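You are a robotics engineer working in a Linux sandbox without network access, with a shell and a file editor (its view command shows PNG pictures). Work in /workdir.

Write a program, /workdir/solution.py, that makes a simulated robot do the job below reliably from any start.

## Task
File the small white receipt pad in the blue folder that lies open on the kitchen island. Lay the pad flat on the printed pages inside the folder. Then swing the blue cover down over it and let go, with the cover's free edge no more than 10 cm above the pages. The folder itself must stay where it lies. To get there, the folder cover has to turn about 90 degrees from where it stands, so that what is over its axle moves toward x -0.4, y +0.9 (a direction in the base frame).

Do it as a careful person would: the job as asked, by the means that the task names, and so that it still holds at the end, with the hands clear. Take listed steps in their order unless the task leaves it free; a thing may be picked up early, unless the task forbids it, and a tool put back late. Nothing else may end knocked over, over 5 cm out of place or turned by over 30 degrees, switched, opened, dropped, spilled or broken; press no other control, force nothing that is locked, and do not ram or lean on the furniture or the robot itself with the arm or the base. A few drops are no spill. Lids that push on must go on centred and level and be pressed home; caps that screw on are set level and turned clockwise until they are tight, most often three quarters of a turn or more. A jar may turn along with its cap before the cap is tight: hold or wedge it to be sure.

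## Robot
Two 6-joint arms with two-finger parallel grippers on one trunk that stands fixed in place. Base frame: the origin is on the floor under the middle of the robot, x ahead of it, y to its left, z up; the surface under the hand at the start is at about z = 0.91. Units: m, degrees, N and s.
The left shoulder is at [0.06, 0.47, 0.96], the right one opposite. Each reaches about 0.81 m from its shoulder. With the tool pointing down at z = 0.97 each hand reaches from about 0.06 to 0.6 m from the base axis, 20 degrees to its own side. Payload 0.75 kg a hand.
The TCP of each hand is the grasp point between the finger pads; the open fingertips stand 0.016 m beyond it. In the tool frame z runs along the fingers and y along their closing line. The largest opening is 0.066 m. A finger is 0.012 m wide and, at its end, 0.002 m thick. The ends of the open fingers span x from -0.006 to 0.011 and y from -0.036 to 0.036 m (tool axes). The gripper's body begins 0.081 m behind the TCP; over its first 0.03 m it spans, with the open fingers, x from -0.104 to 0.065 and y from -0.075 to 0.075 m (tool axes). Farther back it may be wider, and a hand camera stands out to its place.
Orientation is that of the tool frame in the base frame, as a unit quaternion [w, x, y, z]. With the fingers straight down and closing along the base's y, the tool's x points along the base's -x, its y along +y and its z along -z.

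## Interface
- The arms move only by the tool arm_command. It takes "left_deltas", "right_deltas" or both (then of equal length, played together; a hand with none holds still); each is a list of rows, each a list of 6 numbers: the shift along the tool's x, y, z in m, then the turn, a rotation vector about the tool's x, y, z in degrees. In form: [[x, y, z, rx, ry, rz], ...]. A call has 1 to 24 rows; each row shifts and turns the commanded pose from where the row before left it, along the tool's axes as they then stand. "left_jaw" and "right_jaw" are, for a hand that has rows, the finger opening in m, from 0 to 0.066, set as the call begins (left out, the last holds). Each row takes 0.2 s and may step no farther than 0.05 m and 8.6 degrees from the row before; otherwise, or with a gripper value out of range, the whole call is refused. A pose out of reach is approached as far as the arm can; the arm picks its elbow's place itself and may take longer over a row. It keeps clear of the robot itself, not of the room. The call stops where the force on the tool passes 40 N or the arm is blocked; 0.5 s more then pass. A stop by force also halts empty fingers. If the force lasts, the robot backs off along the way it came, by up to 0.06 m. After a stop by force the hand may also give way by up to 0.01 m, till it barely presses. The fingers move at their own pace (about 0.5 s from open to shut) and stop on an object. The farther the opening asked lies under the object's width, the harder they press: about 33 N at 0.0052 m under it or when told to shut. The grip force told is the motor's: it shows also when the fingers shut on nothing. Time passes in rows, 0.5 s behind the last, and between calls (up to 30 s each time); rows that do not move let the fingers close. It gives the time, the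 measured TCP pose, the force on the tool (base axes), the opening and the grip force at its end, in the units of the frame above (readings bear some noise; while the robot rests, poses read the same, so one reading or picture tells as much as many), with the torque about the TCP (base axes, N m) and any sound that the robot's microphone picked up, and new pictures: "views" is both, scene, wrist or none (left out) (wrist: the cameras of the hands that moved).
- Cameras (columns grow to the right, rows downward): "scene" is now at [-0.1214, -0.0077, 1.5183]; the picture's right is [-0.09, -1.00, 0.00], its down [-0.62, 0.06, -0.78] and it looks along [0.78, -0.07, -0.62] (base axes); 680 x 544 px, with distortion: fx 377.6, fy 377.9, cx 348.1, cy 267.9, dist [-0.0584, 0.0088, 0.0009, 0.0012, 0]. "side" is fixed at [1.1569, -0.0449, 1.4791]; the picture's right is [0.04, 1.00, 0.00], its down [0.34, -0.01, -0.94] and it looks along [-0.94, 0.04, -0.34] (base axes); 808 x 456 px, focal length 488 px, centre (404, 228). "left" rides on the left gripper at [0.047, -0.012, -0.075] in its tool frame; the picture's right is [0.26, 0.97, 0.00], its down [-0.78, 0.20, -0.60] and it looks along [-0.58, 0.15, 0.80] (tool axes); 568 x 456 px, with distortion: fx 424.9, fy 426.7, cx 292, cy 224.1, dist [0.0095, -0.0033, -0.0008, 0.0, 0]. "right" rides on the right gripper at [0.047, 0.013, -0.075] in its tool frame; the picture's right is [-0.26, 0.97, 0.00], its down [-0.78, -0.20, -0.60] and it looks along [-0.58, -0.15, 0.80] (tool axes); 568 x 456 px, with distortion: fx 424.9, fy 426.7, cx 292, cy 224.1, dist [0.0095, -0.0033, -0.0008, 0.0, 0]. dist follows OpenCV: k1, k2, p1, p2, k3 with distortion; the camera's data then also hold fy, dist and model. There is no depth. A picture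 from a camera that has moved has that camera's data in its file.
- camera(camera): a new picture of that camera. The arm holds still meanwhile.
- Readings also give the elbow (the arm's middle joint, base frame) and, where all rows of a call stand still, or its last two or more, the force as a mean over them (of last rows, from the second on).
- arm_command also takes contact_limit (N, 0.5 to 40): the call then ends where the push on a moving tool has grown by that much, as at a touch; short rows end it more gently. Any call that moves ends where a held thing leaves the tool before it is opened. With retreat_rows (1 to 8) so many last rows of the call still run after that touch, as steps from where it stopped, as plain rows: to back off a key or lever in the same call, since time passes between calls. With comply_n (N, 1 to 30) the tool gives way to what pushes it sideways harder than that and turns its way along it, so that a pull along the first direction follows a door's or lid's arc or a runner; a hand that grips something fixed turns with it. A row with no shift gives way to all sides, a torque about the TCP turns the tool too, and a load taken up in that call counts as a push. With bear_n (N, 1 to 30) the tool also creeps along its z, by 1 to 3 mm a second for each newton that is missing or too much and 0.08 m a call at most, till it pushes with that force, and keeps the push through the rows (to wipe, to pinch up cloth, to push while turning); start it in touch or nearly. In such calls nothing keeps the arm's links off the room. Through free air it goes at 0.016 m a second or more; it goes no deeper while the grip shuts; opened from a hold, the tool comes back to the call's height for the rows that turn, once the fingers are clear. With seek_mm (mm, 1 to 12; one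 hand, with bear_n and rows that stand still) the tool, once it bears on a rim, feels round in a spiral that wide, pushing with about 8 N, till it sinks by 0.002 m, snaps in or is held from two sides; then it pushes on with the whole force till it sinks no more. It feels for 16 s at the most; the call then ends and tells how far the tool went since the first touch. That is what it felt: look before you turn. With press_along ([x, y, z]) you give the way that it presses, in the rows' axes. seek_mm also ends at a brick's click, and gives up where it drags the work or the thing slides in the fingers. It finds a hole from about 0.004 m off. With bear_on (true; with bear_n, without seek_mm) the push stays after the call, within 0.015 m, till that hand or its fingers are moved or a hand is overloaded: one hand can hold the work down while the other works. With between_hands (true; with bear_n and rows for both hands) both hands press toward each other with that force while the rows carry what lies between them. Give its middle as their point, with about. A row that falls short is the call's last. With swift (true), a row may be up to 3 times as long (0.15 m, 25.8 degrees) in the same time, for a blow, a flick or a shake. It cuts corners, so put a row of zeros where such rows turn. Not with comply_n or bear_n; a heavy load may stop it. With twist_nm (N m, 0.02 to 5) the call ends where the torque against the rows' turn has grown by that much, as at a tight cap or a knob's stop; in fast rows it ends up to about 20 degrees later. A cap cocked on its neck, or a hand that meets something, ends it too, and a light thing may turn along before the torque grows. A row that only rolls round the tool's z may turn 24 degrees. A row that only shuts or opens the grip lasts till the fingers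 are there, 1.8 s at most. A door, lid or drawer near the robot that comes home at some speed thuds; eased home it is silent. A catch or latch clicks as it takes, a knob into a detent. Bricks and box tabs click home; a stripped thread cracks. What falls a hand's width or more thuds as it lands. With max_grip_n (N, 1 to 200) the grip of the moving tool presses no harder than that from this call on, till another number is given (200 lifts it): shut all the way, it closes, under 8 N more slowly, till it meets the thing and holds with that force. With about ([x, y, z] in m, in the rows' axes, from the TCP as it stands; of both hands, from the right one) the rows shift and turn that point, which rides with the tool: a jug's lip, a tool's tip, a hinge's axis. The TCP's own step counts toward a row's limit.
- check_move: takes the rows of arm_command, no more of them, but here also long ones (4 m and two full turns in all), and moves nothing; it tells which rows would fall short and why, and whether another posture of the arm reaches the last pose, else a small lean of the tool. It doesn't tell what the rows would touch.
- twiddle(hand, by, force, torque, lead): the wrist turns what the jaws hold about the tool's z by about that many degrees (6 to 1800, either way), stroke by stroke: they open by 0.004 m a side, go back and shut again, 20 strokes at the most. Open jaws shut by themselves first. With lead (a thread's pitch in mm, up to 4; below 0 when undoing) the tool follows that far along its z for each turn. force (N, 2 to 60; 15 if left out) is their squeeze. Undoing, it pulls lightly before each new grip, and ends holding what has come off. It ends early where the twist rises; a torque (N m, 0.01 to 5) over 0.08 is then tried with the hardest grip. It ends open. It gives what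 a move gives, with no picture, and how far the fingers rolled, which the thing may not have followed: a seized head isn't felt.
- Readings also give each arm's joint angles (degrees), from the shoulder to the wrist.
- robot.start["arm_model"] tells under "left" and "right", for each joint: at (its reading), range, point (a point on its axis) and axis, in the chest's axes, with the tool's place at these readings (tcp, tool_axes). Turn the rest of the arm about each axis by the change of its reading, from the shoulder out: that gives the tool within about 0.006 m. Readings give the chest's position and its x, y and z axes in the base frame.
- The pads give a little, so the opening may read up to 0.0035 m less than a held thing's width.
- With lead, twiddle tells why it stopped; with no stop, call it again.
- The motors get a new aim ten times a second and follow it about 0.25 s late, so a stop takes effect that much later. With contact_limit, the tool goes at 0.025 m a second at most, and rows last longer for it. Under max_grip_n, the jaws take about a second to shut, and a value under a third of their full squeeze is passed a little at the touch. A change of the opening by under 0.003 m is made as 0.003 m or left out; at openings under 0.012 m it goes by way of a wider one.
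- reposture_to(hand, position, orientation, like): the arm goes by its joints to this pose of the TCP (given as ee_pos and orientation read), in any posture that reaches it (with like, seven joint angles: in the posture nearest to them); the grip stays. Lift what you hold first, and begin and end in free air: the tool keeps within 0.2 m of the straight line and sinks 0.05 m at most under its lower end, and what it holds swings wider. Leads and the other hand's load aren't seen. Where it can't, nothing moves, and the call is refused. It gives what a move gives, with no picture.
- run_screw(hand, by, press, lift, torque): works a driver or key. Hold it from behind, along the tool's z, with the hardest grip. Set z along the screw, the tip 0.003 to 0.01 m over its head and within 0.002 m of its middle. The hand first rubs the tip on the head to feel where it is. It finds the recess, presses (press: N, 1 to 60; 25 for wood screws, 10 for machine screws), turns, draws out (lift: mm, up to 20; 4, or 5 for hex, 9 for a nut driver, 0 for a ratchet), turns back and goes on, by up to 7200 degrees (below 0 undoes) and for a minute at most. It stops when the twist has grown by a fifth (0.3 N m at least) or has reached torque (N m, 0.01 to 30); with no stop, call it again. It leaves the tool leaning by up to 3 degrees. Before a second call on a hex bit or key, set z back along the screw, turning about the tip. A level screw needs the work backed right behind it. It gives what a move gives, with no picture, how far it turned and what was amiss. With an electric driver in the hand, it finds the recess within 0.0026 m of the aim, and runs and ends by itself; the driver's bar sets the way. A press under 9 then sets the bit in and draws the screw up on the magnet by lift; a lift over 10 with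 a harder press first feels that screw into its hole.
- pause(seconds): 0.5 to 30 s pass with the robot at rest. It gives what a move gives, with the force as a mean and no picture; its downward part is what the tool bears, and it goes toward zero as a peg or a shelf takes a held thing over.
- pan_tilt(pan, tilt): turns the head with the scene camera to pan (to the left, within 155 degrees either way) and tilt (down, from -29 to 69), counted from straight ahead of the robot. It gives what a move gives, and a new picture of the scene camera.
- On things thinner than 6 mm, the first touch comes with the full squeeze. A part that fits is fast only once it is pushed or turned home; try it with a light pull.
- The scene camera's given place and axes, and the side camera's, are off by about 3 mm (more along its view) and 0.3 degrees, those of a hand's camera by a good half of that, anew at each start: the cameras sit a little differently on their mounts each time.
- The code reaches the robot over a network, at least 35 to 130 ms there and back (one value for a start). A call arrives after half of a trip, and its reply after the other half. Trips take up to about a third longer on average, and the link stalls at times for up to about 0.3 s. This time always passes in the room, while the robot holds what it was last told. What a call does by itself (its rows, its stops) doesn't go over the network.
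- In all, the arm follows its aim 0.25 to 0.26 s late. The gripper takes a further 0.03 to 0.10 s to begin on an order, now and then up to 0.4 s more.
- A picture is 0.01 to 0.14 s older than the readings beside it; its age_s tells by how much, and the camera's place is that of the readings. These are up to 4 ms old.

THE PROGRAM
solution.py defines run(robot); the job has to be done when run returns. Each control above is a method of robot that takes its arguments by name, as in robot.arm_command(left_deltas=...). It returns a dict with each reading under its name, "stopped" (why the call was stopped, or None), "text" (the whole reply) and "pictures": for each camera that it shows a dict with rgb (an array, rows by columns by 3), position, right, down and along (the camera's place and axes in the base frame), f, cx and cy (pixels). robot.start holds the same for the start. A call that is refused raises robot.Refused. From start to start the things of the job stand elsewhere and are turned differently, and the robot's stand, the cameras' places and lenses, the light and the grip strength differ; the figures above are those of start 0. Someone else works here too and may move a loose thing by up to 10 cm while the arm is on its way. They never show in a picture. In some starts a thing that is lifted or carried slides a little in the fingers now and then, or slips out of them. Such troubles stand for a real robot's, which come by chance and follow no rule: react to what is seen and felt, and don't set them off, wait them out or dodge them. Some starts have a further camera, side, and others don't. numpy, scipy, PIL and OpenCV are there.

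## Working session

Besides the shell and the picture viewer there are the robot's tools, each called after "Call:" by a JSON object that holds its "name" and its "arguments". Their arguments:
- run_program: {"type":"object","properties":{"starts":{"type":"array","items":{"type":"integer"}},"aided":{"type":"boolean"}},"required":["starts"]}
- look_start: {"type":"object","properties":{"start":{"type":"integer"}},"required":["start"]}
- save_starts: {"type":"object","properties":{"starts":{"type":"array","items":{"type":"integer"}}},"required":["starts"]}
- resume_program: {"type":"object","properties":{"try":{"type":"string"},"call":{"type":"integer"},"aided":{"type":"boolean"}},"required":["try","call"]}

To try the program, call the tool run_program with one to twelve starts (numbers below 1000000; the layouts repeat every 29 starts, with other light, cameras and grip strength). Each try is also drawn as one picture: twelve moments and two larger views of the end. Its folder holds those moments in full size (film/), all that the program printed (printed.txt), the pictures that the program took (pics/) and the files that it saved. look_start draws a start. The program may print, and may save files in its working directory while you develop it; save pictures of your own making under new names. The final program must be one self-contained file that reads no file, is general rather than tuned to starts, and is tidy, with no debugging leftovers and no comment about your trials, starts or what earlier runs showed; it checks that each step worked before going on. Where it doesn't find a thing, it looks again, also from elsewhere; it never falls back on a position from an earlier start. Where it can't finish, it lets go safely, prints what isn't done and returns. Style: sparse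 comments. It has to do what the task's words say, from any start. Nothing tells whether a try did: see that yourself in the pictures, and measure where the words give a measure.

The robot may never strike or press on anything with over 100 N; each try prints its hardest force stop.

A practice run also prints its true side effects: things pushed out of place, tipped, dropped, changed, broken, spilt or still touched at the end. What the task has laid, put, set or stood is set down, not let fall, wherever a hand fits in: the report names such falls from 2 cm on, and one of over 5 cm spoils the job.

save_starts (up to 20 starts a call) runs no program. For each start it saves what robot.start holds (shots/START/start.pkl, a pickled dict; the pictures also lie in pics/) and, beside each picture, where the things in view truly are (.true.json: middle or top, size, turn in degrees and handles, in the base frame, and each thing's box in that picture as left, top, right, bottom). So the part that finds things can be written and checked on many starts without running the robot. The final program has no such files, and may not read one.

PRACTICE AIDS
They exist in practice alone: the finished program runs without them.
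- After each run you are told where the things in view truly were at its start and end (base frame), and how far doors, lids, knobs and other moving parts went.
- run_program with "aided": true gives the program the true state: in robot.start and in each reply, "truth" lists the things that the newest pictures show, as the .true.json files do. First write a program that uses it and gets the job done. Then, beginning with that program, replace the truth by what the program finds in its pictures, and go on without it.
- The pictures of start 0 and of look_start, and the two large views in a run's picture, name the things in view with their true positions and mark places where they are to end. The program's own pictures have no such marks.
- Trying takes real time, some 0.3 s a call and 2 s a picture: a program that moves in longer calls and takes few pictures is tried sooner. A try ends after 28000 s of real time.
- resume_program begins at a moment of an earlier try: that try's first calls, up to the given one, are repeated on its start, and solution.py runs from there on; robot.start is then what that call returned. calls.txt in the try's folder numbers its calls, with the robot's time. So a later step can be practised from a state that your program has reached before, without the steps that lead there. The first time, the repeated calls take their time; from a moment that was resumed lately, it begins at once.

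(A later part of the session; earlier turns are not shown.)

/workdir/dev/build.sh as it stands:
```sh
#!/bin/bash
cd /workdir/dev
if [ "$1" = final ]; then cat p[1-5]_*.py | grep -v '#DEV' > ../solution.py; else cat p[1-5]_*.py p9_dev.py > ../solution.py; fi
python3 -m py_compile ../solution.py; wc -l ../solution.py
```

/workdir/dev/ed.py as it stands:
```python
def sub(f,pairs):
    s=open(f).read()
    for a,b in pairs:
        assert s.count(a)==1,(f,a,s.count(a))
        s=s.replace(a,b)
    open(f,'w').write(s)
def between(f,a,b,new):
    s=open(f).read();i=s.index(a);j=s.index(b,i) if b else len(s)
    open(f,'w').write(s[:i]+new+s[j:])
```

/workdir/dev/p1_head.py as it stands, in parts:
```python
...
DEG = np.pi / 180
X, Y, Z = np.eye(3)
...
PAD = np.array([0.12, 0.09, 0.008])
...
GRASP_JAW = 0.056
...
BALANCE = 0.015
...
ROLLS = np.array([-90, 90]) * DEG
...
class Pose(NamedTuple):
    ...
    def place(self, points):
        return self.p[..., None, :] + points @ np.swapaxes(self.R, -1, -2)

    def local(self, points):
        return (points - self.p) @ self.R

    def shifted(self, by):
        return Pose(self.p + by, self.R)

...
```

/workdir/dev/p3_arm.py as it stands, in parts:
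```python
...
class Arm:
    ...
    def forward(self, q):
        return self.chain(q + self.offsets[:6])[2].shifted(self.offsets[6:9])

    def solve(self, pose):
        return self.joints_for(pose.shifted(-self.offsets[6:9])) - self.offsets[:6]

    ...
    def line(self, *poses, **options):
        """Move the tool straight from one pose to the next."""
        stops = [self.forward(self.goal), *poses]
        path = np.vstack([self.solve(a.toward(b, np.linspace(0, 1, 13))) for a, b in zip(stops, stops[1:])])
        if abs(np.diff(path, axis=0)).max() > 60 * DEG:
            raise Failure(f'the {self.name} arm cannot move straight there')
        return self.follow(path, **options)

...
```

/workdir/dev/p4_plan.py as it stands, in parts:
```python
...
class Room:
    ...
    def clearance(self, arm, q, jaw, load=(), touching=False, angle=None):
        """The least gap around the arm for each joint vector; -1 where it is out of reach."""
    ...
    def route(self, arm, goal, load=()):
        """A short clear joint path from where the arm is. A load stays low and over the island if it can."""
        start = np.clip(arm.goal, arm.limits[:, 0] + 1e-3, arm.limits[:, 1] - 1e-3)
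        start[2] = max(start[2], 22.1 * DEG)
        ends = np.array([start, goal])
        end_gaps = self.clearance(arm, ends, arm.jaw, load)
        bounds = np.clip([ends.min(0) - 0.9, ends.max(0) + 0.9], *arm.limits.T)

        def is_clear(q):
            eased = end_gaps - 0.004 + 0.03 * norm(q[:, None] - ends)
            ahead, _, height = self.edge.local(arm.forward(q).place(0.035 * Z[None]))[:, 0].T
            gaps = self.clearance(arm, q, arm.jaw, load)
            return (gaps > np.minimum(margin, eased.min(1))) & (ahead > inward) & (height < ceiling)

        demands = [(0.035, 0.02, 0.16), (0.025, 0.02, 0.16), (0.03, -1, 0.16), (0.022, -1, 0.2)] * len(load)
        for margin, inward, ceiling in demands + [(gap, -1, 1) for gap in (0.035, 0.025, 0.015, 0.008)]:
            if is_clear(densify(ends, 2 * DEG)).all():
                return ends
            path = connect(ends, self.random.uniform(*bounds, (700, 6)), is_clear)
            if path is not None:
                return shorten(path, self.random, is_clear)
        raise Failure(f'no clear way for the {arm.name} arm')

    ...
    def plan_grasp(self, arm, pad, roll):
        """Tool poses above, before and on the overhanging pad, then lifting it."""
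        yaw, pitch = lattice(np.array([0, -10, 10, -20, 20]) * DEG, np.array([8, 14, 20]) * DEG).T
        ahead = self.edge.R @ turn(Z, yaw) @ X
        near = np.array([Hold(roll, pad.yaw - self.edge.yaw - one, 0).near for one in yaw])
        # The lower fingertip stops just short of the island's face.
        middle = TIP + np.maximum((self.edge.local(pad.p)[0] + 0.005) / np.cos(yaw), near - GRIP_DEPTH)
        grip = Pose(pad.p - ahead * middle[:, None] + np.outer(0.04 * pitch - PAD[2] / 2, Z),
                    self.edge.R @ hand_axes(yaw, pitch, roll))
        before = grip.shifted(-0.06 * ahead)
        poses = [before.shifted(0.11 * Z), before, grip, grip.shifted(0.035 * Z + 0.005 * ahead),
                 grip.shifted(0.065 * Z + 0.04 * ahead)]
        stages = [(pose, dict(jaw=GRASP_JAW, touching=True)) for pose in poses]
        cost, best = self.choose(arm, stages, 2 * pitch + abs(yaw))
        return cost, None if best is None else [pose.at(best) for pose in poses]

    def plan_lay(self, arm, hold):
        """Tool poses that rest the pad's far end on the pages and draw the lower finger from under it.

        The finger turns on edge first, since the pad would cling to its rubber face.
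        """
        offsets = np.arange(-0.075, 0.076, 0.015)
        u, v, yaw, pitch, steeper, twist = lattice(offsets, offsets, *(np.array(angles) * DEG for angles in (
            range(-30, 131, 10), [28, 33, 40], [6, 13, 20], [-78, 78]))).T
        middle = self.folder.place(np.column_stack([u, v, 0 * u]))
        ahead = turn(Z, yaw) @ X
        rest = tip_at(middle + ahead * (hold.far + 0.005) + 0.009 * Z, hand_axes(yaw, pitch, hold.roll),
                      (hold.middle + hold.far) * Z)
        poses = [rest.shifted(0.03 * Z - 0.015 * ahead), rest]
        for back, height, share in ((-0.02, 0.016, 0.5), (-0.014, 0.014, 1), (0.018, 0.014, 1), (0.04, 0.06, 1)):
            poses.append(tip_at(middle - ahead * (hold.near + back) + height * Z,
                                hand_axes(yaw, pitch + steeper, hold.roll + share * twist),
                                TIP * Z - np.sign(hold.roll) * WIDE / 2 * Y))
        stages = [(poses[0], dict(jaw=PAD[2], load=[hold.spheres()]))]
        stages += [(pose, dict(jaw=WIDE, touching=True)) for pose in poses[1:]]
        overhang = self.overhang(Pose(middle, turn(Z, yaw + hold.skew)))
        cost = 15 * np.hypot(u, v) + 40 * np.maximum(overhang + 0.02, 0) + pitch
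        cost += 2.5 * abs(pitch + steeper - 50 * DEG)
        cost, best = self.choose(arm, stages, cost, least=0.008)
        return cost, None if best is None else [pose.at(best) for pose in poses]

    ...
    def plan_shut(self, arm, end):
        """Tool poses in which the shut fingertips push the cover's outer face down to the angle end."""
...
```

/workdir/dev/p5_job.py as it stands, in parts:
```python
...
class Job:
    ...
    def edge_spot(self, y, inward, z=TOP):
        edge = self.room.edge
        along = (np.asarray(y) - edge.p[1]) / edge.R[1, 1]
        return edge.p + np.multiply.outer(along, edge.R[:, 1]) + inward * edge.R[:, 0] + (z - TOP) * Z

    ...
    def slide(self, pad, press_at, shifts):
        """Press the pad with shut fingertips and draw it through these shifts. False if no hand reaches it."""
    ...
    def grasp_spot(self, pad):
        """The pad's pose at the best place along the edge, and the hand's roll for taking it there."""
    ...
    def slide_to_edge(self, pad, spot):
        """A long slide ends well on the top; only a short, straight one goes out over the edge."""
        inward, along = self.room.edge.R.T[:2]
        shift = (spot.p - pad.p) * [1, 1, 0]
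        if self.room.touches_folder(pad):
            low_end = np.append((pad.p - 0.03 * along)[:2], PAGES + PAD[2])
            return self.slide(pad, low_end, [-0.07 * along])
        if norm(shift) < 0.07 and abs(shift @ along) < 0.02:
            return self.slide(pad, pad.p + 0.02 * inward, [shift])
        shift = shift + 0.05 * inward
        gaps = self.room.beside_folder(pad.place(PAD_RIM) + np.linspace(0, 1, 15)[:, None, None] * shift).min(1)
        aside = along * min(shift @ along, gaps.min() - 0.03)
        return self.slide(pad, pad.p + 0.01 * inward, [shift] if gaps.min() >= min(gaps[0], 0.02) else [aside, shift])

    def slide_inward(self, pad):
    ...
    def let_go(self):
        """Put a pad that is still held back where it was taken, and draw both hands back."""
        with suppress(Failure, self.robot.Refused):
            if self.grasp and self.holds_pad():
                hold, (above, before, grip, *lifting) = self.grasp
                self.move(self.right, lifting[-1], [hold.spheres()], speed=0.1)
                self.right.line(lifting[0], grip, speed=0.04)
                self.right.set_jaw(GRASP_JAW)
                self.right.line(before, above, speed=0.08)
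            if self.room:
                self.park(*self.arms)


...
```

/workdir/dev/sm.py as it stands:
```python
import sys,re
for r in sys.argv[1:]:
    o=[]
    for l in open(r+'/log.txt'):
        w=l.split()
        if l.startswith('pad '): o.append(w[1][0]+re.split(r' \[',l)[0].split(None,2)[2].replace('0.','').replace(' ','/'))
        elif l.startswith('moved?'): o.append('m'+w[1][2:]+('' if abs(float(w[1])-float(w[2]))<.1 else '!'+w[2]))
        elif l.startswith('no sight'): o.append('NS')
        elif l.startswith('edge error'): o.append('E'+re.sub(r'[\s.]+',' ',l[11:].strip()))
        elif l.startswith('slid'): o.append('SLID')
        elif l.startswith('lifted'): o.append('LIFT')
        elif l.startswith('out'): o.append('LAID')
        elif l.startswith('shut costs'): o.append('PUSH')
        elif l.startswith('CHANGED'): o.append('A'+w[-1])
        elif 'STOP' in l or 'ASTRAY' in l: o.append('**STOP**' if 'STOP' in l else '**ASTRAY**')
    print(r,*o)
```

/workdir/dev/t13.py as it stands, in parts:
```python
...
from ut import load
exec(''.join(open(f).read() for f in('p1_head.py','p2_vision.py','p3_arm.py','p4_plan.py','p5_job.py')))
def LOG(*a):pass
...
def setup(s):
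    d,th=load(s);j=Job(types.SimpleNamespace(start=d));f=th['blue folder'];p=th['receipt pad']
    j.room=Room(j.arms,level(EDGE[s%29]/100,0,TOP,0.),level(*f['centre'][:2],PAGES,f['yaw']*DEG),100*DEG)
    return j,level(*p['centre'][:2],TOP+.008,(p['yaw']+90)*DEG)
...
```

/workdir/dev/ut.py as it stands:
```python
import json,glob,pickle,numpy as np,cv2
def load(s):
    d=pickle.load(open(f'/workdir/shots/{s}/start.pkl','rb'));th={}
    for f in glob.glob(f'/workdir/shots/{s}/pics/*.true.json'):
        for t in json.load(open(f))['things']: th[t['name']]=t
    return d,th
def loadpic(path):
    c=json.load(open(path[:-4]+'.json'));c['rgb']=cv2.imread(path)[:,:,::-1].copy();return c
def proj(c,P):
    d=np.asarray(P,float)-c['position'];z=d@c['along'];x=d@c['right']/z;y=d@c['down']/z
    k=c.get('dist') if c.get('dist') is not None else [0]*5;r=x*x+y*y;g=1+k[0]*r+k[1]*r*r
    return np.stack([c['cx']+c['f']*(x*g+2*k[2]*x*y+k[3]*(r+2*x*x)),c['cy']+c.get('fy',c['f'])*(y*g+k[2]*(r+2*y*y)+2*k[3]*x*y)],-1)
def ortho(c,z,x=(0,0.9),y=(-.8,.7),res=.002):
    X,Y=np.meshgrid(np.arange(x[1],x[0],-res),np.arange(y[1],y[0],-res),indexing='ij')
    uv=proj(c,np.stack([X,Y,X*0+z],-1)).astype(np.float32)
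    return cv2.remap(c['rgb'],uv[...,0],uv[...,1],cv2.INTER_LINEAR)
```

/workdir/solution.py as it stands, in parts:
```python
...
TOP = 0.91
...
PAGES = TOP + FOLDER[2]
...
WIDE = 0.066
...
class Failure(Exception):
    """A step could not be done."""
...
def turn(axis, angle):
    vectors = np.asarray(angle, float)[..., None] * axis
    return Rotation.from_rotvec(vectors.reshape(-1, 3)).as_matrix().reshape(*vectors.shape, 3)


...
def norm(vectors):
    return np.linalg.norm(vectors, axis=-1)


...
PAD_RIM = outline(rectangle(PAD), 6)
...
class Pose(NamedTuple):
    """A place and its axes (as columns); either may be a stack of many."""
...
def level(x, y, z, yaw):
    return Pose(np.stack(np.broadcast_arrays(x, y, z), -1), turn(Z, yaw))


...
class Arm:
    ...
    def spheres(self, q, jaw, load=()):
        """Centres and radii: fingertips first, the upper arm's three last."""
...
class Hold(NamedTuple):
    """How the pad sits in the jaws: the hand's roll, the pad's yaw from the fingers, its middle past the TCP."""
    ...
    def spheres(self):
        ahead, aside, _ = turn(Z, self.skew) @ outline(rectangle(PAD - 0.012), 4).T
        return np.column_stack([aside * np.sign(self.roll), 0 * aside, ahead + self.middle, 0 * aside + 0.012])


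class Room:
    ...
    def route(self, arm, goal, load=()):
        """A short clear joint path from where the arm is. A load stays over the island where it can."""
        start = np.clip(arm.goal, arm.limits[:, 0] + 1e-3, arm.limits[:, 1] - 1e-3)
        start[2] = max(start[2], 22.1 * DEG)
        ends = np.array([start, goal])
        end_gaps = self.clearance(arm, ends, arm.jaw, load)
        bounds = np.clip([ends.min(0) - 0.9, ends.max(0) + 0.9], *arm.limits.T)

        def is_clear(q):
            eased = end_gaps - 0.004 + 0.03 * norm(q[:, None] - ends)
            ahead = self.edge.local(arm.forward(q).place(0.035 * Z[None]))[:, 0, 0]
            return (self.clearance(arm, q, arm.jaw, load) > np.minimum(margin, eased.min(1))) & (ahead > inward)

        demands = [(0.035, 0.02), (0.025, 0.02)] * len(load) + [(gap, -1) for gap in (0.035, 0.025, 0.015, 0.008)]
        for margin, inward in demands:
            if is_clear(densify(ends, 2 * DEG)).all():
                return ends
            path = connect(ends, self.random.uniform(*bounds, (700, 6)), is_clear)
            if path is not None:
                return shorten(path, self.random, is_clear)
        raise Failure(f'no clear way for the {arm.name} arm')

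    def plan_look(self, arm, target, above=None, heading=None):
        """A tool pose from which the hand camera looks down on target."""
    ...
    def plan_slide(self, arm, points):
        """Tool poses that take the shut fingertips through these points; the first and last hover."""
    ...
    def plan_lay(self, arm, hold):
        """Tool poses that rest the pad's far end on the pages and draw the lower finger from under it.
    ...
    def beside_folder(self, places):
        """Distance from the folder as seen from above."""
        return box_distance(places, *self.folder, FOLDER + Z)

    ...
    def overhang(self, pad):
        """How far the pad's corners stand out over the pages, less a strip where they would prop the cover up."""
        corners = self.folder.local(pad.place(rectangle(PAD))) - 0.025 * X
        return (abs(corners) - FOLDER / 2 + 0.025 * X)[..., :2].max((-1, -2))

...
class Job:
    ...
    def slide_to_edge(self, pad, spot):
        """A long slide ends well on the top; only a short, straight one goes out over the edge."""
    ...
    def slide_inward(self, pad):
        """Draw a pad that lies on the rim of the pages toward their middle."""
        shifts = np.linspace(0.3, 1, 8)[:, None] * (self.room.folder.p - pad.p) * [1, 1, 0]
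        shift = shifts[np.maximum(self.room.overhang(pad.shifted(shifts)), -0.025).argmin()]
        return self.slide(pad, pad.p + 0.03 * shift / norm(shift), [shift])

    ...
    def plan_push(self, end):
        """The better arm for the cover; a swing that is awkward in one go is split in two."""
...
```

```bash
cd /workdir/dev && python3 - <<'EOF'
from ed import *
sub('p4_plan.py',[("A load stays low and over the island if it can.","A load stays over the island where it can."),
('''            ahead, _, height = self.edge.local(arm.forward(q).place(0.035 * Z[None]))[:, 0].T
            gaps = self.clearance(arm, q, arm.jaw, load)
            return (gaps > np.minimum(margin, eased.min(1))) & (ahead > inward) & (height < ceiling)

        demands = [(0.035, 0.02, 0.16), (0.025, 0.02, 0.16), (0.03, -1, 0.16), (0.022, -1, 0.2)] * len(load)
        for margin, inward, ceiling in demands + [(gap, -1, 1) for gap in (0.035, 0.025, 0.015, 0.008)]:
''','''            ahead = self.edge.local(arm.forward(q).place(0.035 * Z[None]))[:, 0, 0]
            return (self.clearance(arm, q, arm.jaw, load) > np.minimum(margin, eased.min(1))) & (ahead > inward)

        demands = [(0.035, 0.02), (0.025, 0.02)] * len(load) + [(gap, -1) for gap in (0.035, 0.025, 0.015, 0.008)]
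        for margin, inward in demands:
'''),
("(hold.far + 0.005)","hold.far"),("(0.018, 0.014, 1), (0.04, 0.06, 1)","(0.022, 0.014, 1), (0.04, 0.06, 1)"),
('''        poses = [before.shifted(0.11 * Z), before, grip, grip.shifted(0.035 * Z + 0.005 * ahead),
                 grip.shifted(0.065 * Z + 0.04 * ahead)]
        stages = [(pose, dict(jaw=GRASP_JAW, touching=True)) for pose in poses]
''','''        poses = [before.shifted(0.11 * Z), before, grip]
        poses += [grip.shifted(up * Z + on * ahead) for up, on in ((0.012, 0.004), (0.035, 0.03), (0.065, 0.04))]
        stages = [(pose, dict(jaw=GRASP_JAW if k < 3 else PAD[2], touching=True)) for k, pose in enumerate(poses)]
''')])
sub('p5_job.py',[("self.right.line(lifting[0], grip, speed=0.04)","self.right.line(*lifting[::-1], grip, speed=0.04)"),
('''        return self.slide(pad, pad.p + 0.01 * inward, [shift] if gaps.min() >= min(gaps[0], 0.02) else [aside, shift])
''','''        shifts = [shift] if gaps.min() >= min(gaps[0], 0.02) else [aside, shift]
        return any(self.slide(pad, pad.p + depth * inward, shifts) for depth in (0.01, -0.03))
''')])
EOF
cat > /tmp/q.py <<'EOF'
import sys;sys.path.insert(0,'/workdir/dev')
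from t13 import *
for s in (0,4,7,12,21,23,24):
    j,pad=setup(s);spot,roll=j.grasp_spot(pad);P=j.room.plan_grasp(j.right,spot,roll)[1]
    print(s,spot.p,np.arcsin(-P[2].R[2,2])/DEG,[round(1000*j.room.clearance(j.right,j.right.solve(p)[None],.056 if k<3 else .008,touching=k<3)[0]) for k,p in enumerate(P)])
EOF
python3 /tmp/q.py; ./build.sh
```

```text
0 [ 0.235 -0.246  0.918] 13.999999999999998 [101, 35, 35, 19, 34, 63]
4 [ 0.385 -0.214  0.918] 8.0 [130, 20, 43, 13, 28, 55]
7 [ 0.485 -0.232  0.918] 8.0 [143, 65, 61, 25, 30, 59]
12 [ 0.235 -0.195  0.918] 13.999999999999998 [65, 35, 35, 27, 34, 64]
21 [ 0.385 -0.395  0.918] 7.999999999999998 [82, 20, 44, 14, 28, 55]
23 [ 0.235 -0.167  0.918] 13.999999999999998 [55, 35, 35, 16, 34, 63]
24 [ 0.385 -0.236  0.918] 8.0 [97, 20, 41, 9, 28, 54]
1244 ../solution.py
```

Call:
{"name": "run_program", "arguments": {"starts": [117,119,121,123,133,137,141,143,144]}}

```text
start 117: the program ran to its end; ended at 198 s after 108 calls; force stops 0; side effects: none; picture: runs/031_start117/film.png
truly, at the start (base frame, m): receipt pad middle [0.489, -0.279, 0.914], turned 16.0 degrees; blue folder middle [0.47, 0.034, 0.923], turned 84.0 degrees; folder cover middle [0.449, -0.149, 1.092], turned to 100.0 degrees (shut 0.0, open 170.0)
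truly, at the end (base frame, m): receipt pad middle [0.491, 0.04, 0.94], turned 29.0 degrees; blue folder middle [0.47, 0.034, 0.923], turned 83.0 degrees; folder cover middle [0.47, 0.032, 0.961], turned to 8.3 degrees (shut 0.0, open 170.0)
truly, parts that move: folder cover turns from 0 (shut) to 170 (open) degrees: 100 at the start, 8.3 to 100 on the way, 8.3 at the end; island tool top drawer slides from 0 (shut) to 368 (open) mm: 0 at the start, 0 to 0 on the way, 0 at the end; island pill drawer slides from 0 (shut) to 368 (open) mm: 0 at the start, 0 to 0 on the way, 0 at the end; island tool second drawer slides from 0 (shut) to 368 (open) mm: 0 at the start, 0 to 0 on the way, 0 at the end; Sunday lid turns from 0 (shut) to 125 (open) degrees: -0 at the start, -0 to -0 on the way, -0 at the end; Saturday lid turns from 0 (shut) to 125 (open) degrees: -0 at the start, -0 to -0 on the way, -0 at the end; Friday lid turns from 0 (shut) to 125 (open) degrees: -0 at the start, -0 to -0 on the way, -0 at the end; Thursday lid turns from 0 (shut) to 125 (open) degrees: -0 at the start, -0 to -0 on the way, -0 at the end
Done: the pad is filed, and the free edge of the cover is 4 cm above the pages.

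start 119: the program ran to its end; ended at 195 s after 112 calls; force stops 0; side effects: none; picture: runs/031_start119/film.png
truly, at the start (base frame, m): receipt pad middle [0.363, -0.34, 0.914], turned 10.0 degrees; blue folder middle [0.429, 0.03, 0.923], turned -90.0 degrees; folder cover middle [0.428, 0.214, 1.092], turned to 100.0 degrees (shut 0.0, open 170.0); blood orange half middle [0.62, 0.527, 0.939], turned -90.0 degrees; chestnut middle [0.618, -0.473, 0.924], turned -90.0 degrees; hickory nut middle [0.617, -0.428, 0.924], turned -90.0 degrees; orange half middle [0.62, 0.613, 0.941], turned -90.0 degrees; nut dish middle [0.64, -0.45, 0.922], turned -90.0 degrees; walnut middle [0.663, -0.472, 0.929], turned -90.0 degrees; black walnut middle [0.662, -0.427, 0.931], turned -90.0 degrees; dish cloth middle [0.653, 0.348, 0.913], its own corners [[0.564, 0.441, 0.913], [0.559, 0.264, 0.913], [0.736, 0.257, 0.913], [0.742, 0.434, 0.913]], 100% lying open; maple board middle [0.665, 0.57, 0.917], turned -90.0 degrees
truly, at the end (base frame, m): receipt pad middle [0.447, 0.048, 0.94], turned 38.0 degrees; blue folder middle [0.429, 0.03, 0.923], turned -90.0 degrees; folder cover middle [0.429, 0.032, 0.965], turned to 9.6 degrees (shut 0.0, open 170.0); blood orange half middle [0.62, 0.527, 0.939], turned -90.0 degrees; hickory nut middle [0.617, -0.428, 0.924], turned -90.0 degrees; chestnut middle [0.618, -0.473, 0.924], turned -90.0 degrees; orange half middle [0.62, 0.613, 0.941], turned -90.0 degrees; nut dish middle [0.64, -0.45, 0.922], turned -90.0 degrees; walnut middle [0.663, -0.472, 0.929], turned -90.0 degrees; black walnut middle [0.662, -0.427, 0.931], turned -90.0 degrees; dish cloth middle [0.653, 0.348, 0.913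], its own corners [[0.564, 0.441, 0.913], [0.559, 0.264, 0.913], [0.736, 0.257, 0.913], [0.742, 0.434, 0.913]], 100% lying open; maple board middle [0.665, 0.57, 0.917], turned -90.0 degrees
truly, parts that move: folder cover turns from 0 (shut) to 170 (open) degrees: 100 at the start, 9.6 to 100 on the way, 9.6 at the end; island tool top drawer slides from 0 (shut) to 368 (open) mm: 0 at the start, 0 to 0 on the way, 0 at the end; island pill drawer slides from 0 (shut) to 368 (open) mm: 0 at the start, 0 to 0 on the way, 0 at the end; Sunday lid turns from 0 (shut) to 125 (open) degrees: -0 at the start, -0 to -0 on the way, -0 at the end; Saturday lid turns from 0 (shut) to 125 (open) degrees: -0 at the start, -0 to -0 on the way, -0 at the end; Friday lid turns from 0 (shut) to 125 (open) degrees: -0 at the start, -0 to -0 on the way, -0 at the end; Thursday lid turns from 0 (shut) to 125 (open) degrees: -0 at the start, -0 to -0 on the way, -0 at the end; Wednesday lid turns from 0 (shut) to 125 (open) degrees: -0 at the start, -0 to -0 on the way, -0 at the end
Done: the pad is filed, and the free edge of the cover is 5 cm above the pages.

start 121: the program ran to its end; ended at 160 s after 85 calls; force stops 0; side effects: none; picture: runs/031_start121/film.png
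truly, at the start (base frame, m): receipt pad middle [0.351, -0.302, 0.914], turned -116.0 degrees; blue folder middle [0.439, -0.011, 0.923], turned -100.0 degrees; folder cover middle [0.47, 0.17, 1.092], turned to 100.0 degrees (shut 0.0, open 170.0); blood orange half middle [0.62, 0.527, 0.939], turned -90.0 degrees; hickory nut middle [0.617, -0.53, 0.924], turned -90.0 degrees; chestnut middle [0.618, -0.575, 0.924], turned -90.0 degrees; orange half middle [0.62, 0.613, 0.941], turned -90.0 degrees; nut dish middle [0.64, -0.552, 0.922], turned -90.0 degrees; tablet middle [0.595, -0.275, 0.917], turned -90.0 degrees; black walnut middle [0.662, -0.529, 0.931], turned -90.0 degrees; walnut middle [0.663, -0.574, 0.929], turned -90.0 degrees; dish cloth middle [0.653, 0.348, 0.913], its own corners [[0.564, 0.441, 0.913], [0.559, 0.264, 0.913], [0.736, 0.257, 0.913], [0.742, 0.434, 0.913]], 100% lying open; maple board middle [0.665, 0.57, 0.917], turned -90.0 degrees; tablet middle [0.605, -0.246, 0.917], turned -90.0 degrees
truly, at the end (base frame, m): receipt pad middle [0.46, -0.005, 0.94], turned -92.0 degrees; blue folder middle [0.439, -0.011, 0.923], turned -100.0 degrees; folder cover middle [0.439, -0.01, 0.953], turned to 5.2 degrees (shut 0.0, open 170.0); blood orange half middle [0.62, 0.527, 0.939], turned -90.0 degrees; hickory nut middle [0.617, -0.53, 0.924], turned -90.0 degrees; chestnut middle [0.618, -0.575, 0.924], turned -90.0 degrees; orange half middle [0.62, 0.613, 0.941], turned -90.0 degrees; nut dish middle [0.64, -0.552, 0.922], turned -90.0 degrees; black walnut middle [0.662, -0.529, 0.931], turned -90.0 degrees; tablet middle [0.595, -0.275, 0.917], turned -90.0 degrees; walnut middle [0.663, -0.574, 0.929], turned -90.0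 degrees; dish cloth middle [0.653, 0.348, 0.913], its own corners [[0.564, 0.441, 0.913], [0.559, 0.264, 0.913], [0.736, 0.257, 0.913], [0.742, 0.434, 0.913]], 100% lying open; maple board middle [0.665, 0.57, 0.917], turned -90.0 degrees; tablet middle [0.605, -0.246, 0.917], turned -90.0 degrees
truly, parts that move: folder cover turns from 0 (shut) to 170 (open) degrees: 100 at the start, 5.2 to 100 on the way, 5.2 at the end; island tool top drawer slides from 0 (shut) to 368 (open) mm: 0 at the start, 0 to 0 on the way, 0 at the end; island pill drawer slides from 0 (shut) to 368 (open) mm: 0 at the start, 0 to 0 on the way, 0 at the end; Sunday lid turns from 0 (shut) to 125 (open) degrees: -0 at the start, -0 to -0 on the way, -0 at the end; Saturday lid turns from 0 (shut) to 125 (open) degrees: -0 at the start, -0 to -0 on the way, -0 at the end; Friday lid turns from 0 (shut) to 125 (open) degrees: -0 at the start, -0 to -0 on the way, -0 at the end; Thursday lid turns from 0 (shut) to 125 (open) degrees: -0 at the start, -0 to -0 on the way, -0 at the end; Wednesday lid turns from 0 (shut) to 125 (open) degrees: -0 at the start, -0 to -0 on the way, -0 at the end
Done: the pad is filed, and the free edge of the cover is 2 cm above the pages.

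start 123: the program ran to its end; ended at 221 s after 116 calls; force stops 0; side effects: none; picture: runs/031_start123/film.png
truly, at the start (base frame, m): receipt pad middle [0.549, -0.232, 0.914], turned -126.0 degrees; blue folder middle [0.589, 0.176, 0.923], turned 2.0 degrees; folder cover middle [0.405, 0.17, 1.092], turned to 100.0 degrees (shut 0.0, open 170.0)
truly, at the end (base frame, m): receipt pad middle [0.589, 0.152, 0.94], turned -71.0 degrees; blue folder middle [0.589, 0.176, 0.923], turned 2.0 degrees; folder cover middle [0.588, 0.176, 0.957], turned to 6.6 degrees (shut 0.0, open 170.0)
truly, parts that move: folder cover turns from 0 (shut) to 170 (open) degrees: 100 at the start, 6.6 to 100.1 on the way, 6.6 at the end; island tool top drawer slides from 0 (shut) to 368 (open) mm: 0 at the start, 0 to 0 on the way, 0 at the end; island pill drawer slides from 0 (shut) to 368 (open) mm: 0 at the start, 0 to 0 on the way, 0 at the end; Thursday lid turns from 0 (shut) to 125 (open) degrees: -0 at the start, -0 to -0 on the way, -0 at the end; Wednesday lid turns from 0 (shut) to 125 (open) degrees: -0 at the start, -0 to -0 on the way, -0 at the end; Tuesday lid turns from 0 (shut) to 125 (open) degrees: -0 at the start, -0 to -0 on the way, -0 at the end; Monday lid turns from 0 (shut) to 125 (open) degrees: -0 at the start, -0 to -0 on the way, -0 at the end; island preserves drawer slides from 0 (shut) to 368 (open) mm: 0 at the start, 0 to 0 on the way, 0 at the end
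Done: the pad is filed, and the free edge of the cover is 3 cm above the pages.

start 133: the program ran to its end; ended at 179 s after 102 calls; force stops 0; side effects: none; picture: runs/031_start133/film.png
truly, at the start (base frame, m): receipt pad middle [0.465, -0.363, 0.914], turned 91.0 degrees; blue folder middle [0.42, 0.036, 0.923], turned -91.0 degrees; folder cover middle [0.424, 0.22, 1.092], turned to 100.0 degrees (shut 0.0, open 170.0); blood orange half middle [0.67, 0.527, 0.939], turned -90.0 degrees; chestnut middle [0.668, -0.473, 0.924], turned -90.0 degrees; hickory nut middle [0.667, -0.428, 0.924], turned -90.0 degrees
truly, at the end (base frame, m): receipt pad middle [0.435, 0.052, 0.94], turned 127.0 degrees; blue folder middle [0.42, 0.036, 0.923], turned -91.0 degrees; folder cover middle [0.42, 0.038, 0.965], turned to 9.9 degrees (shut 0.0, open 170.0); blood orange half middle [0.67, 0.527, 0.939], turned -90.0 degrees; chestnut middle [0.668, -0.473, 0.924], turned -90.0 degrees; hickory nut middle [0.667, -0.428, 0.924], turned -90.0 degrees
truly, parts that move: folder cover turns from 0 (shut) to 170 (open) degrees: 100 at the start, 9.9 to 100 on the way, 9.9 at the end; island tool top drawer slides from 0 (shut) to 368 (open) mm: 0 at the start, 0 to 0 on the way, 0 at the end; island pill drawer slides from 0 (shut) to 368 (open) mm: 0 at the start, 0 to 0 on the way, 0 at the end; Sunday lid turns from 0 (shut) to 125 (open) degrees: -0 at the start, -0 to -0 on the way, -0 at the end; Saturday lid turns from 0 (shut) to 125 (open) degrees: -0 at the start, -0 to -0 on the way, -0 at the end; Friday lid turns from 0 (shut) to 125 (open) degrees: -0 at the start, -0 to -0 on the way, -0 at the end; Thursday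 lid turns from 0 (shut) to 125 (open) degrees: -0 at the start, -0 to -0 on the way, -0 at the end; Wednesday lid turns from 0 (shut) to 125 (open) degrees: -0 at the start, -0 to -0 on the way, -0 at the end
Done: the pad is filed, and the free edge of the cover is 5 cm above the pages.

start 137: the program ran to its end; ended at 188 s after 110 calls; force stops 0; side effects: none; picture: runs/031_start137/film.png
truly, at the start (base frame, m): receipt pad middle [0.555, -0.375, 0.914], turned 86.0 degrees; blue folder middle [0.504, -0.128, 0.923], turned -74.0 degrees; folder cover middle [0.453, 0.048, 1.092], turned to 100.0 degrees (shut 0.0, open 170.0)
truly, at the end (base frame, m): receipt pad middle [0.526, -0.122, 0.94], turned 95.0 degrees; blue folder middle [0.504, -0.128, 0.923], turned -74.0 degrees; folder cover middle [0.504, -0.127, 0.959], turned to 7.4 degrees (shut 0.0, open 170.0)
truly, parts that move: folder cover turns from 0 (shut) to 170 (open) degrees: 100 at the start, 7.4 to 100 on the way, 7.4 at the end; island tool top drawer slides from 0 (shut) to 368 (open) mm: 0 at the start, 0 to 0 on the way, 0 at the end; island pill drawer slides from 0 (shut) to 368 (open) mm: 0 at the start, 0 to 0 on the way, 0 at the end; Sunday lid turns from 0 (shut) to 125 (open) degrees: -0 at the start, -0 to -0 on the way, -0 at the end; Saturday lid turns from 0 (shut) to 125 (open) degrees: -0 at the start, -0 to -0 on the way, -0 at the end; Friday lid turns from 0 (shut) to 125 (open) degrees: -0 at the start, -0 to -0 on the way, -0 at the end; Thursday lid turns from 0 (shut) to 125 (open) degrees: -0 at the start, -0 to -0 on the way, -0 at the end; Wednesday lid turns from 0 (shut) to 125 (open) degrees: -0 at the start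, -0 to -0 on the way, -0 at the end
Done: the pad is filed, and the free edge of the cover is 4 cm above the pages.

start 141: the program ran to its end; ended at 191 s after 103 calls; force stops 0; side effects: none; picture: runs/031_start141/film.png
truly, at the start (base frame, m): receipt pad middle [0.534, -0.222, 0.914], turned 74.0 degrees; blue folder middle [0.448, 0.043, 0.923], turned -105.0 degrees; folder cover middle [0.496, 0.22, 1.092], turned to 100.0 degrees (shut 0.0, open 170.0); blood orange half middle [0.67, 0.527, 0.939], turned -90.0 degrees; hickory nut middle [0.667, -0.428, 0.924], turned -90.0 degrees; chestnut middle [0.668, -0.473, 0.924], turned -90.0 degrees
truly, at the end (base frame, m): receipt pad middle [0.462, 0.047, 0.94], turned 96.0 degrees; blue folder middle [0.448, 0.043, 0.923], turned -105.0 degrees; folder cover middle [0.448, 0.044, 0.957], turned to 6.8 degrees (shut 0.0, open 170.0); blood orange half middle [0.67, 0.527, 0.939], turned -90.0 degrees; hickory nut middle [0.667, -0.428, 0.924], turned -90.0 degrees; chestnut middle [0.668, -0.473, 0.924], turned -90.0 degrees
truly, parts that move: folder cover turns from 0 (shut) to 170 (open) degrees: 100 at the start, 6.8 to 100 on the way, 6.8 at the end; island pill drawer slides from 0 (shut) to 368 (open) mm: 0 at the start, 0 to 0 on the way, 0 at the end; island tool top drawer slides from 0 (shut) to 368 (open) mm: 0 at the start, 0 to 0 on the way, 0 at the end; Sunday lid turns from 0 (shut) to 125 (open) degrees: -0 at the start, -0 to -0 on the way, -0 at the end; Saturday lid turns from 0 (shut) to 125 (open) degrees: -0 at the start, -0 to -0 on the way, -0 at the end; Friday lid turns from 0 (shut) to 125 (open) degrees: -0 at the start, -0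 to -0 on the way, -0 at the end; Thursday lid turns from 0 (shut) to 125 (open) degrees: -0 at the start, -0 to -0 on the way, -0 at the end; Wednesday lid turns from 0 (shut) to 125 (open) degrees: -0 at the start, -0 to -0 on the way, -0 at the end
Done: the pad is filed, and the free edge of the cover is 4 cm above the pages.

start 143: the program ran to its end; ended at 200 s after 109 calls; force stops 0; side effects: none; picture: runs/031_start143/film.png
truly, at the start (base frame, m): receipt pad middle [0.472, -0.313, 0.914], turned 96.0 degrees; blue folder middle [0.429, 0.027, 0.923], turned 74.0 degrees; folder cover middle [0.379, -0.15, 1.092], turned to 100.0 degrees (shut 0.0, open 170.0); chestnut middle [0.668, -0.423, 0.924], turned -90.0 degrees; hickory nut middle [0.667, -0.378, 0.924], turned -90.0 degrees; blood orange half middle [0.67, 0.577, 0.939], turned -90.0 degrees
truly, at the end (base frame, m): receipt pad middle [0.44, 0.001, 0.94], turned 80.0 degrees; blue folder middle [0.429, 0.027, 0.923], turned 74.0 degrees; folder cover middle [0.429, 0.026, 0.956], turned to 6.5 degrees (shut 0.0, open 170.0); chestnut middle [0.668, -0.423, 0.924], turned -90.0 degrees; blood orange half middle [0.67, 0.577, 0.939], turned -90.0 degrees; hickory nut middle [0.667, -0.378, 0.924], turned -90.0 degrees
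truly, parts that move: folder cover turns from 0 (shut) to 170 (open) degrees: 100 at the start, 6.5 to 100 on the way, 6.5 at the end; island tool top drawer slides from 0 (shut) to 368 (open) mm: 0 at the start, 0 to 0 on the way, 0 at the end; island pill drawer slides from 0 (shut) to 368 (open) mm: 0 at the start, 0 to 0 on the way, 0 at the end; island tool second drawer slides from 0 (shut) to 368 (open) mm: 0 at the start, 0 to 0 on the way, 0 at the end; Sunday lid turns from 0 (shut) to 125 (open) degrees: -0 at the start, -0 to -0 on the way, -0 at the end; Saturday lid turns from 0 (shut) to 125 (open) degrees: -0 at the start, -0 to -0 on the way, -0 at the end; Friday lid turns from 0 (shut) to 125 (open) degrees: -0 at the start, -0 to -0 on the way, -0 at the end; Thursday lid turns from 0 (shut) to 125 (open) degrees: -0 at the start, -0 to -0 on the way, -0 at the end
Done: the pad is filed, and the free edge of the cover is 3 cm above the pages.

start 144: the program ran to its end; ended at 184 s after 101 calls; force stops 0; side effects: none; picture: runs/031_start144/film.png
truly, at the start (base frame, m): receipt pad middle [0.406, -0.289, 0.914], turned -97.0 degrees; blue folder middle [0.422, -0.013, 0.923], turned 91.0 degrees; folder cover middle [0.425, -0.197, 1.092], turned to 100.0 degrees (shut 0.0, open 170.0); chestnut middle [0.668, -0.473, 0.924], turned -90.0 degrees; blood orange half middle [0.67, 0.527, 0.939], turned -90.0 degrees; hickory nut middle [0.667, -0.428, 0.924], turned -90.0 degrees
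truly, at the end (base frame, m): receipt pad middle [0.434, -0.018, 0.94], turned -93.0 degrees; blue folder middle [0.422, -0.013, 0.923], turned 91.0 degrees; folder cover middle [0.422, -0.013, 0.95], turned to 4.3 degrees (shut 0.0, open 170.0); chestnut middle [0.668, -0.473, 0.924], turned -90.0 degrees; hickory nut middle [0.667, -0.428, 0.924], turned -90.0 degrees; blood orange half middle [0.67, 0.527, 0.939], turned -90.0 degrees
truly, parts that move: folder cover turns from 0 (shut) to 170 (open) degrees: 100 at the start, 4.3 to 100 on the way, 4.3 at the end; island pill drawer slides from 0 (shut) to 368 (open) mm: 0 at the start, 0 to 0 on the way, 0 at the end; island tool top drawer slides from 0 (shut) to 368 (open) mm: 0 at the start, 0 to 0 on the way, 0 at the end; Sunday lid turns from 0 (shut) to 125 (open) degrees: -0 at the start, -0 to -0 on the way, -0 at the end; Saturday lid turns from 0 (shut) to 125 (open) degrees: -0 at the start, -0 to -0 on the way, -0 at the end; Friday lid turns from 0 (shut) to 125 (open) degrees: -0 at the start, -0 to -0 on the way, -0 at the end; Thursday lid turns from 0 (shut) to 125 (open) degrees: -0 at the start, -0 to -0 on the way, -0 at the end; Wednesday lid turns from 0 (shut) to 125 (open) degrees: -0 at the start, -0 to -0 on the way, -0 at the end
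Done: the pad is filed, and the free edge of the cover is 2 cm above the pages.
```

```bash
cd /workdir/runs && python3 ../dev/sm.py 031_*
```

```text
031_start117 E[2 ] E[-4 3 ] s79 h74 m64 SLID s73 h75 m66 SLID s68 h64 NS m70 LIFT LAID s24/72 NS h12/79 PUSH A7.34
031_start119 E[3 ] E[1 ] s73 h66 m28!0.06 s64 h67 m50 SLID s72 h63 m55 SLID s70 h59 m75 LIFT LAID s23/77 h18/80 PUSH A9.63
031_start121 E[-6 ] E[-6 ] s77 h76 m65 SLID s63 h59 m64 LIFT LAID s22/78 NS h19/80 PUSH PUSH A4.51
031_start123 E[3 ] E[-8 4 ] s66 h71 m51 SLID s59 h59 m64 LIFT LAID s20/15 NS h17/80 s19/15 h17/76 NS h44/74 SLID s22/13 NS h15/72 s20/13 h18/80 PUSH A6.12
031_start133 E[2 ] E[-2 3 ] s63 h74 m55 SLID s66 h68 m56 SLID s67 NS h61 m63 LIFT LAID s20/73 h15/78 PUSH A8.55
031_start137 E[-6 ] E[] E[-5 ] s77 h76 m55 SLID s66 h73 m54 SLID s63 NS h64 NS m68 LIFT LAID s30/71 NS h21/78 PUSH PUSH A42.75 PUSH A7.23
031_start141 E[-4 ] E[-4 ] s79 h77 m55 SLID s64 h75 m51 SLID s57 h62 NS m69 LIFT LAID s27/74 NS h19/74 PUSH PUSH A7.50
031_start143 E[2 ] E[3 ] s72 h74 m18!-0.03 s40 h15 h57 s72 m51 SLID s69 h73 m52 SLID s66 h68 m66 LIFT LAID s28/66 NS h18/76 PUSH A5.82
031_start144 E[2 ] E[-4 3 ] s69 h74 m40 SLID s67 h73 m46 SLID s62 h61 NS m65 LIFT LAID s27/73 NS h16/76 NS h18/73 PUSH A4.19
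```

```bash
cd /workdir/dev && cp ../solution.py keep_031.py && cat > t19.py <<'EOF'
from t13 import *
rng=np.random.default_rng(int(sys.argv[1]));n=int(sys.argv[2]);bad=0
for it in range(n):
    s=it%29;j,pad=setup(s);room=j.room;R=j.right
    de=rng.choice([-.05,0,0,.05]);e=np.clip(room.edge.p[0]+de,.22,.47);de=e-room.edge.p[0];dy=rng.uniform(-.05,.05)
    room.edge=level(e,0,TOP,0.);f=room.folder
    room.folder=level(e+rng.uniform(.095,.16),np.clip(f.p[1]+dy,-.15,.2),PAGES,f.yaw+rng.uniform(-15,15)*DEG)
    while True:
        p=level(e+rng.uniform(.06,.26),pad.p[1]+dy+rng.uniform(-.1,.1),TOP+.008,rng.uniform(0,np.pi))
        if room.beside_folder(p.place(PAD_RIM)).min()>.015:break
    pad=p;stage='look'
    def mv(arm,pose,load=()):
        q=arm.solve(pose) if isinstance(pose,Pose) else pose;room.route(arm,q,load);arm.goal=q
    def slide(pad,at,shifts):
        _,P,arm=min(((*room.plan_slide(a,[at,*(at+x for x in shifts)]),a) for a in j.arms),key=first)
        if P is None:return False
        mv(arm,P[0]);arm.goal=arm.solve(P[-1]);j.moved=pad.shifted(shifts[-1]);return True
    j.slide=slide
    def look(t):
        _,P,arm=min([(*room.plan_look(a,t),a) for a in j.arms],key=first)
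        if P is None:raise Failure('no look')
        mv(arm,P)
    try:
        for k in range(5):
            stage='look';look(pad.p);stage='spot';spot,roll=j.grasp_spot(pad)
            if norm(spot.p-pad.p)<.006:break
            stage='slide'
            if not j.slide_to_edge(pad,spot):raise Failure('no slide')
            pad=j.moved
        else: raise Failure('wanders')
        stage='grasp';P=room.plan_grasp(R,pad,roll)[1];g=P[2];h=Hold(roll,pad.yaw-np.arctan2(g.R[1,2],g.R[0,2]),norm((pad.p-g.p)[:2]))
        mv(R,P[0]);R.goal=R.solve(P[-1]);R.jaw=0;stage='lay';c,Q=room.plan_lay(R,h)
        if Q is None:raise Failure('no lay')
        a=Q[1].R[:,2];yaw=np.arctan2(a[1],a[0]);m=Q[1].p+a*(h.middle+h.far)-turn(Z,yaw)@X*h.far;laid=Pose(m,turn(Z,yaw+h.skew))
        mv(R,Q[0],[h.spheres()]);R.goal=R.solve(Q[-1]);R.jaw=WIDE;stage='park';mv(R,R.home);stage='look2';look(m)
        if room.overhang(laid)>.02:
            stage='nudge %.0f in %.0f'%(1000*room.overhang(laid),-1000*room.beside_folder(m))
            if not j.slide_inward(laid):raise Failure('no nudge')
        stage='shut'
        for a in j.arms:mv(a,a.home)
        arm,P=j.plan_push(7*DEG);arm.jaw=0.;mv(arm,P[0]);room.angle=45*DEG;j.plan_push(7*DEG)
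    except Failure as x:
        bad+=1;print(it,s,stage,x,'edge',e,'folder',room.folder.p[:2],round(room.folder.yaw/DEG),'pad',pad.p[:2],round(pad.yaw/DEG),flush=True)
print('bad',bad,'of',n)
EOF
(OMP_NUM_THREADS=1 timeout 560 python3 t19.py 1 58 > /tmp/m1.txt 2>&1 &  OMP_NUM_THREADS=1 timeout 560 python3 t19.py 2 58 > /tmp/m2.txt 2>&1; wait); cat /tmp/m1.txt /tmp/m2.txt
```

```text
16 16 shut no hand can reach the back of the cover edge 0.27 folder [0.373 0.192] -178 pad [ 0.285 -0.197] 82
bad 1 of 58
7 7 spot there is no place at the edge where the pad can be taken edge 0.47 folder [0.619 0.2  ] -1 pad [ 0.725 -0.174] 138
18 18 shut no hand can reach the back of the cover edge 0.27 folder [0.417 0.124] -175 pad [ 0.285 -0.18 ] 174
47 18 shut no hand can reach the back of the cover edge 0.27 folder [0.423 0.106] -177 pad [ 0.285 -0.173] 19
bad 3 of 58
```

```bash
cd /workdir/dev && cat > /tmp/q.py <<'EOF'
import sys;sys.path.insert(0,'/workdir/dev')
from t13 import *
for s in (7,19,14,23,24,4,16,18):
    j,pad=setup(s);room=j.room;o=[]
    for roll in ROLLS:
        o+=['| lay R %.1f L %.1f'%tuple(room.plan_lay(a,Hold(roll,pad.yaw,.036))[0] for a in (j.right,j.left)),'graspL']
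        for y in np.arange(-.2,.051,.05):
            spot=Pose(j.edge_spot(y,BALANCE,.918),pad.R)
            o+=['%.1f'%room.plan_grasp(j.left,spot,roll)[0] if room.beside_folder(spot.place(PAD_RIM)).min()>.03 else 'x']
    print(s,*o,'shut',[round(room.plan_shut(a,e*DEG)[0],1) for a in j.arms for e in (7,45)])
EOF
python3 /tmp/q.py
```

```text
7 | lay R 5.9 L 3.5 graspL inf inf 1.8 1.1 x x | lay R 4.6 L 3.6 graspL inf inf 1.1 0.7 x x shut [np.float64(1.1), np.float64(0.6), inf, np.float64(2.1)]
19 | lay R 1.6 L 1.5 graspL inf 1.7 1.4 x x x | lay R 1.6 L 1.1 graspL inf 1.2 1.0 x x x shut [np.float64(0.8), np.float64(0.7), inf, inf]
14 | lay R 1.9 L 1.5 graspL inf 1.7 1.4 x x x | lay R 2.8 L 1.2 graspL inf 1.2 1.0 x x x shut [inf, inf, np.float64(2.1), np.float64(1.1)]
23 | lay R 3.4 L 1.4 graspL inf 2.6 inf x x x | lay R 5.6 L 1.1 graspL inf 1.9 2.2 x x x shut [np.float64(2.9), np.float64(3.0), np.float64(1.7), np.float64(0.8)]
24 | lay R 1.7 L 4.0 graspL inf inf x x x x | lay R 1.3 L 2.6 graspL inf 1.8 x x x x shut [np.float64(1.0), np.float64(0.6), np.float64(1.8), np.float64(1.0)]
4 | lay R 1.2 L 1.6 graspL inf x x x x x | lay R 1.2 L 1.1 graspL inf x x x x x shut [np.float64(1.0), np.float64(0.7), inf, inf]
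16 | lay R 1.2 L 1.4 graspL inf 2.0 1.7 x x x | lay R 1.2 L 1.1 graspL inf 1.5 1.5 x x x shut [np.float64(3.5), np.float64(3.8), inf, inf]
18 | lay R 1.1 L 1.4 graspL inf 2.0 x x x x | lay R 1.1 L 1.1 graspL inf 1.5 x x x x shut [np.float64(3.0), np.float64(3.5), inf, inf]
```

```bash
cd /workdir; ls; ls dev; wc -l dev/p*.py solution.py; cat dev/build.sh
```

```text
__pycache__
dev
mont.py
pics
runs
shots
solution.py
start0
tab.py
base0.py
build.sh
ed.py
keep_028.py
keep_031.py
p1_head.py
p2_vision.py
p3_arm.py
p4_plan.py
p5_job.py
p9_dev.py
sm.py
sm.sh
t1.py
t10.py
t11.py
t12.py
t13.py
t14.py
t15.py
t16.py
t17.py
t18.py
t19.py
t2.py
t3.py
t4.py
t5.py
t6.py
t7.py
t8.py
t9.py
ut.py
x_base.py
x_drop.py
   126 dev/p1_head.py
   266 dev/p2_vision.py
   220 dev/p3_arm.py
   246 dev/p4_plan.py
   362 dev/p5_job.py
    24 dev/p9_dev.py
  1244 solution.py
  2488 total
#!/bin/bash
cd /workdir/dev
if [ "$1" = final ]; then cat p[1-5]_*.py | grep -v '#DEV' > ../solution.py; else cat p[1-5]_*.py p9_dev.py > ../solution.py; fi
python3 -m py_compile ../solution.py; wc -l ../solution.py
```

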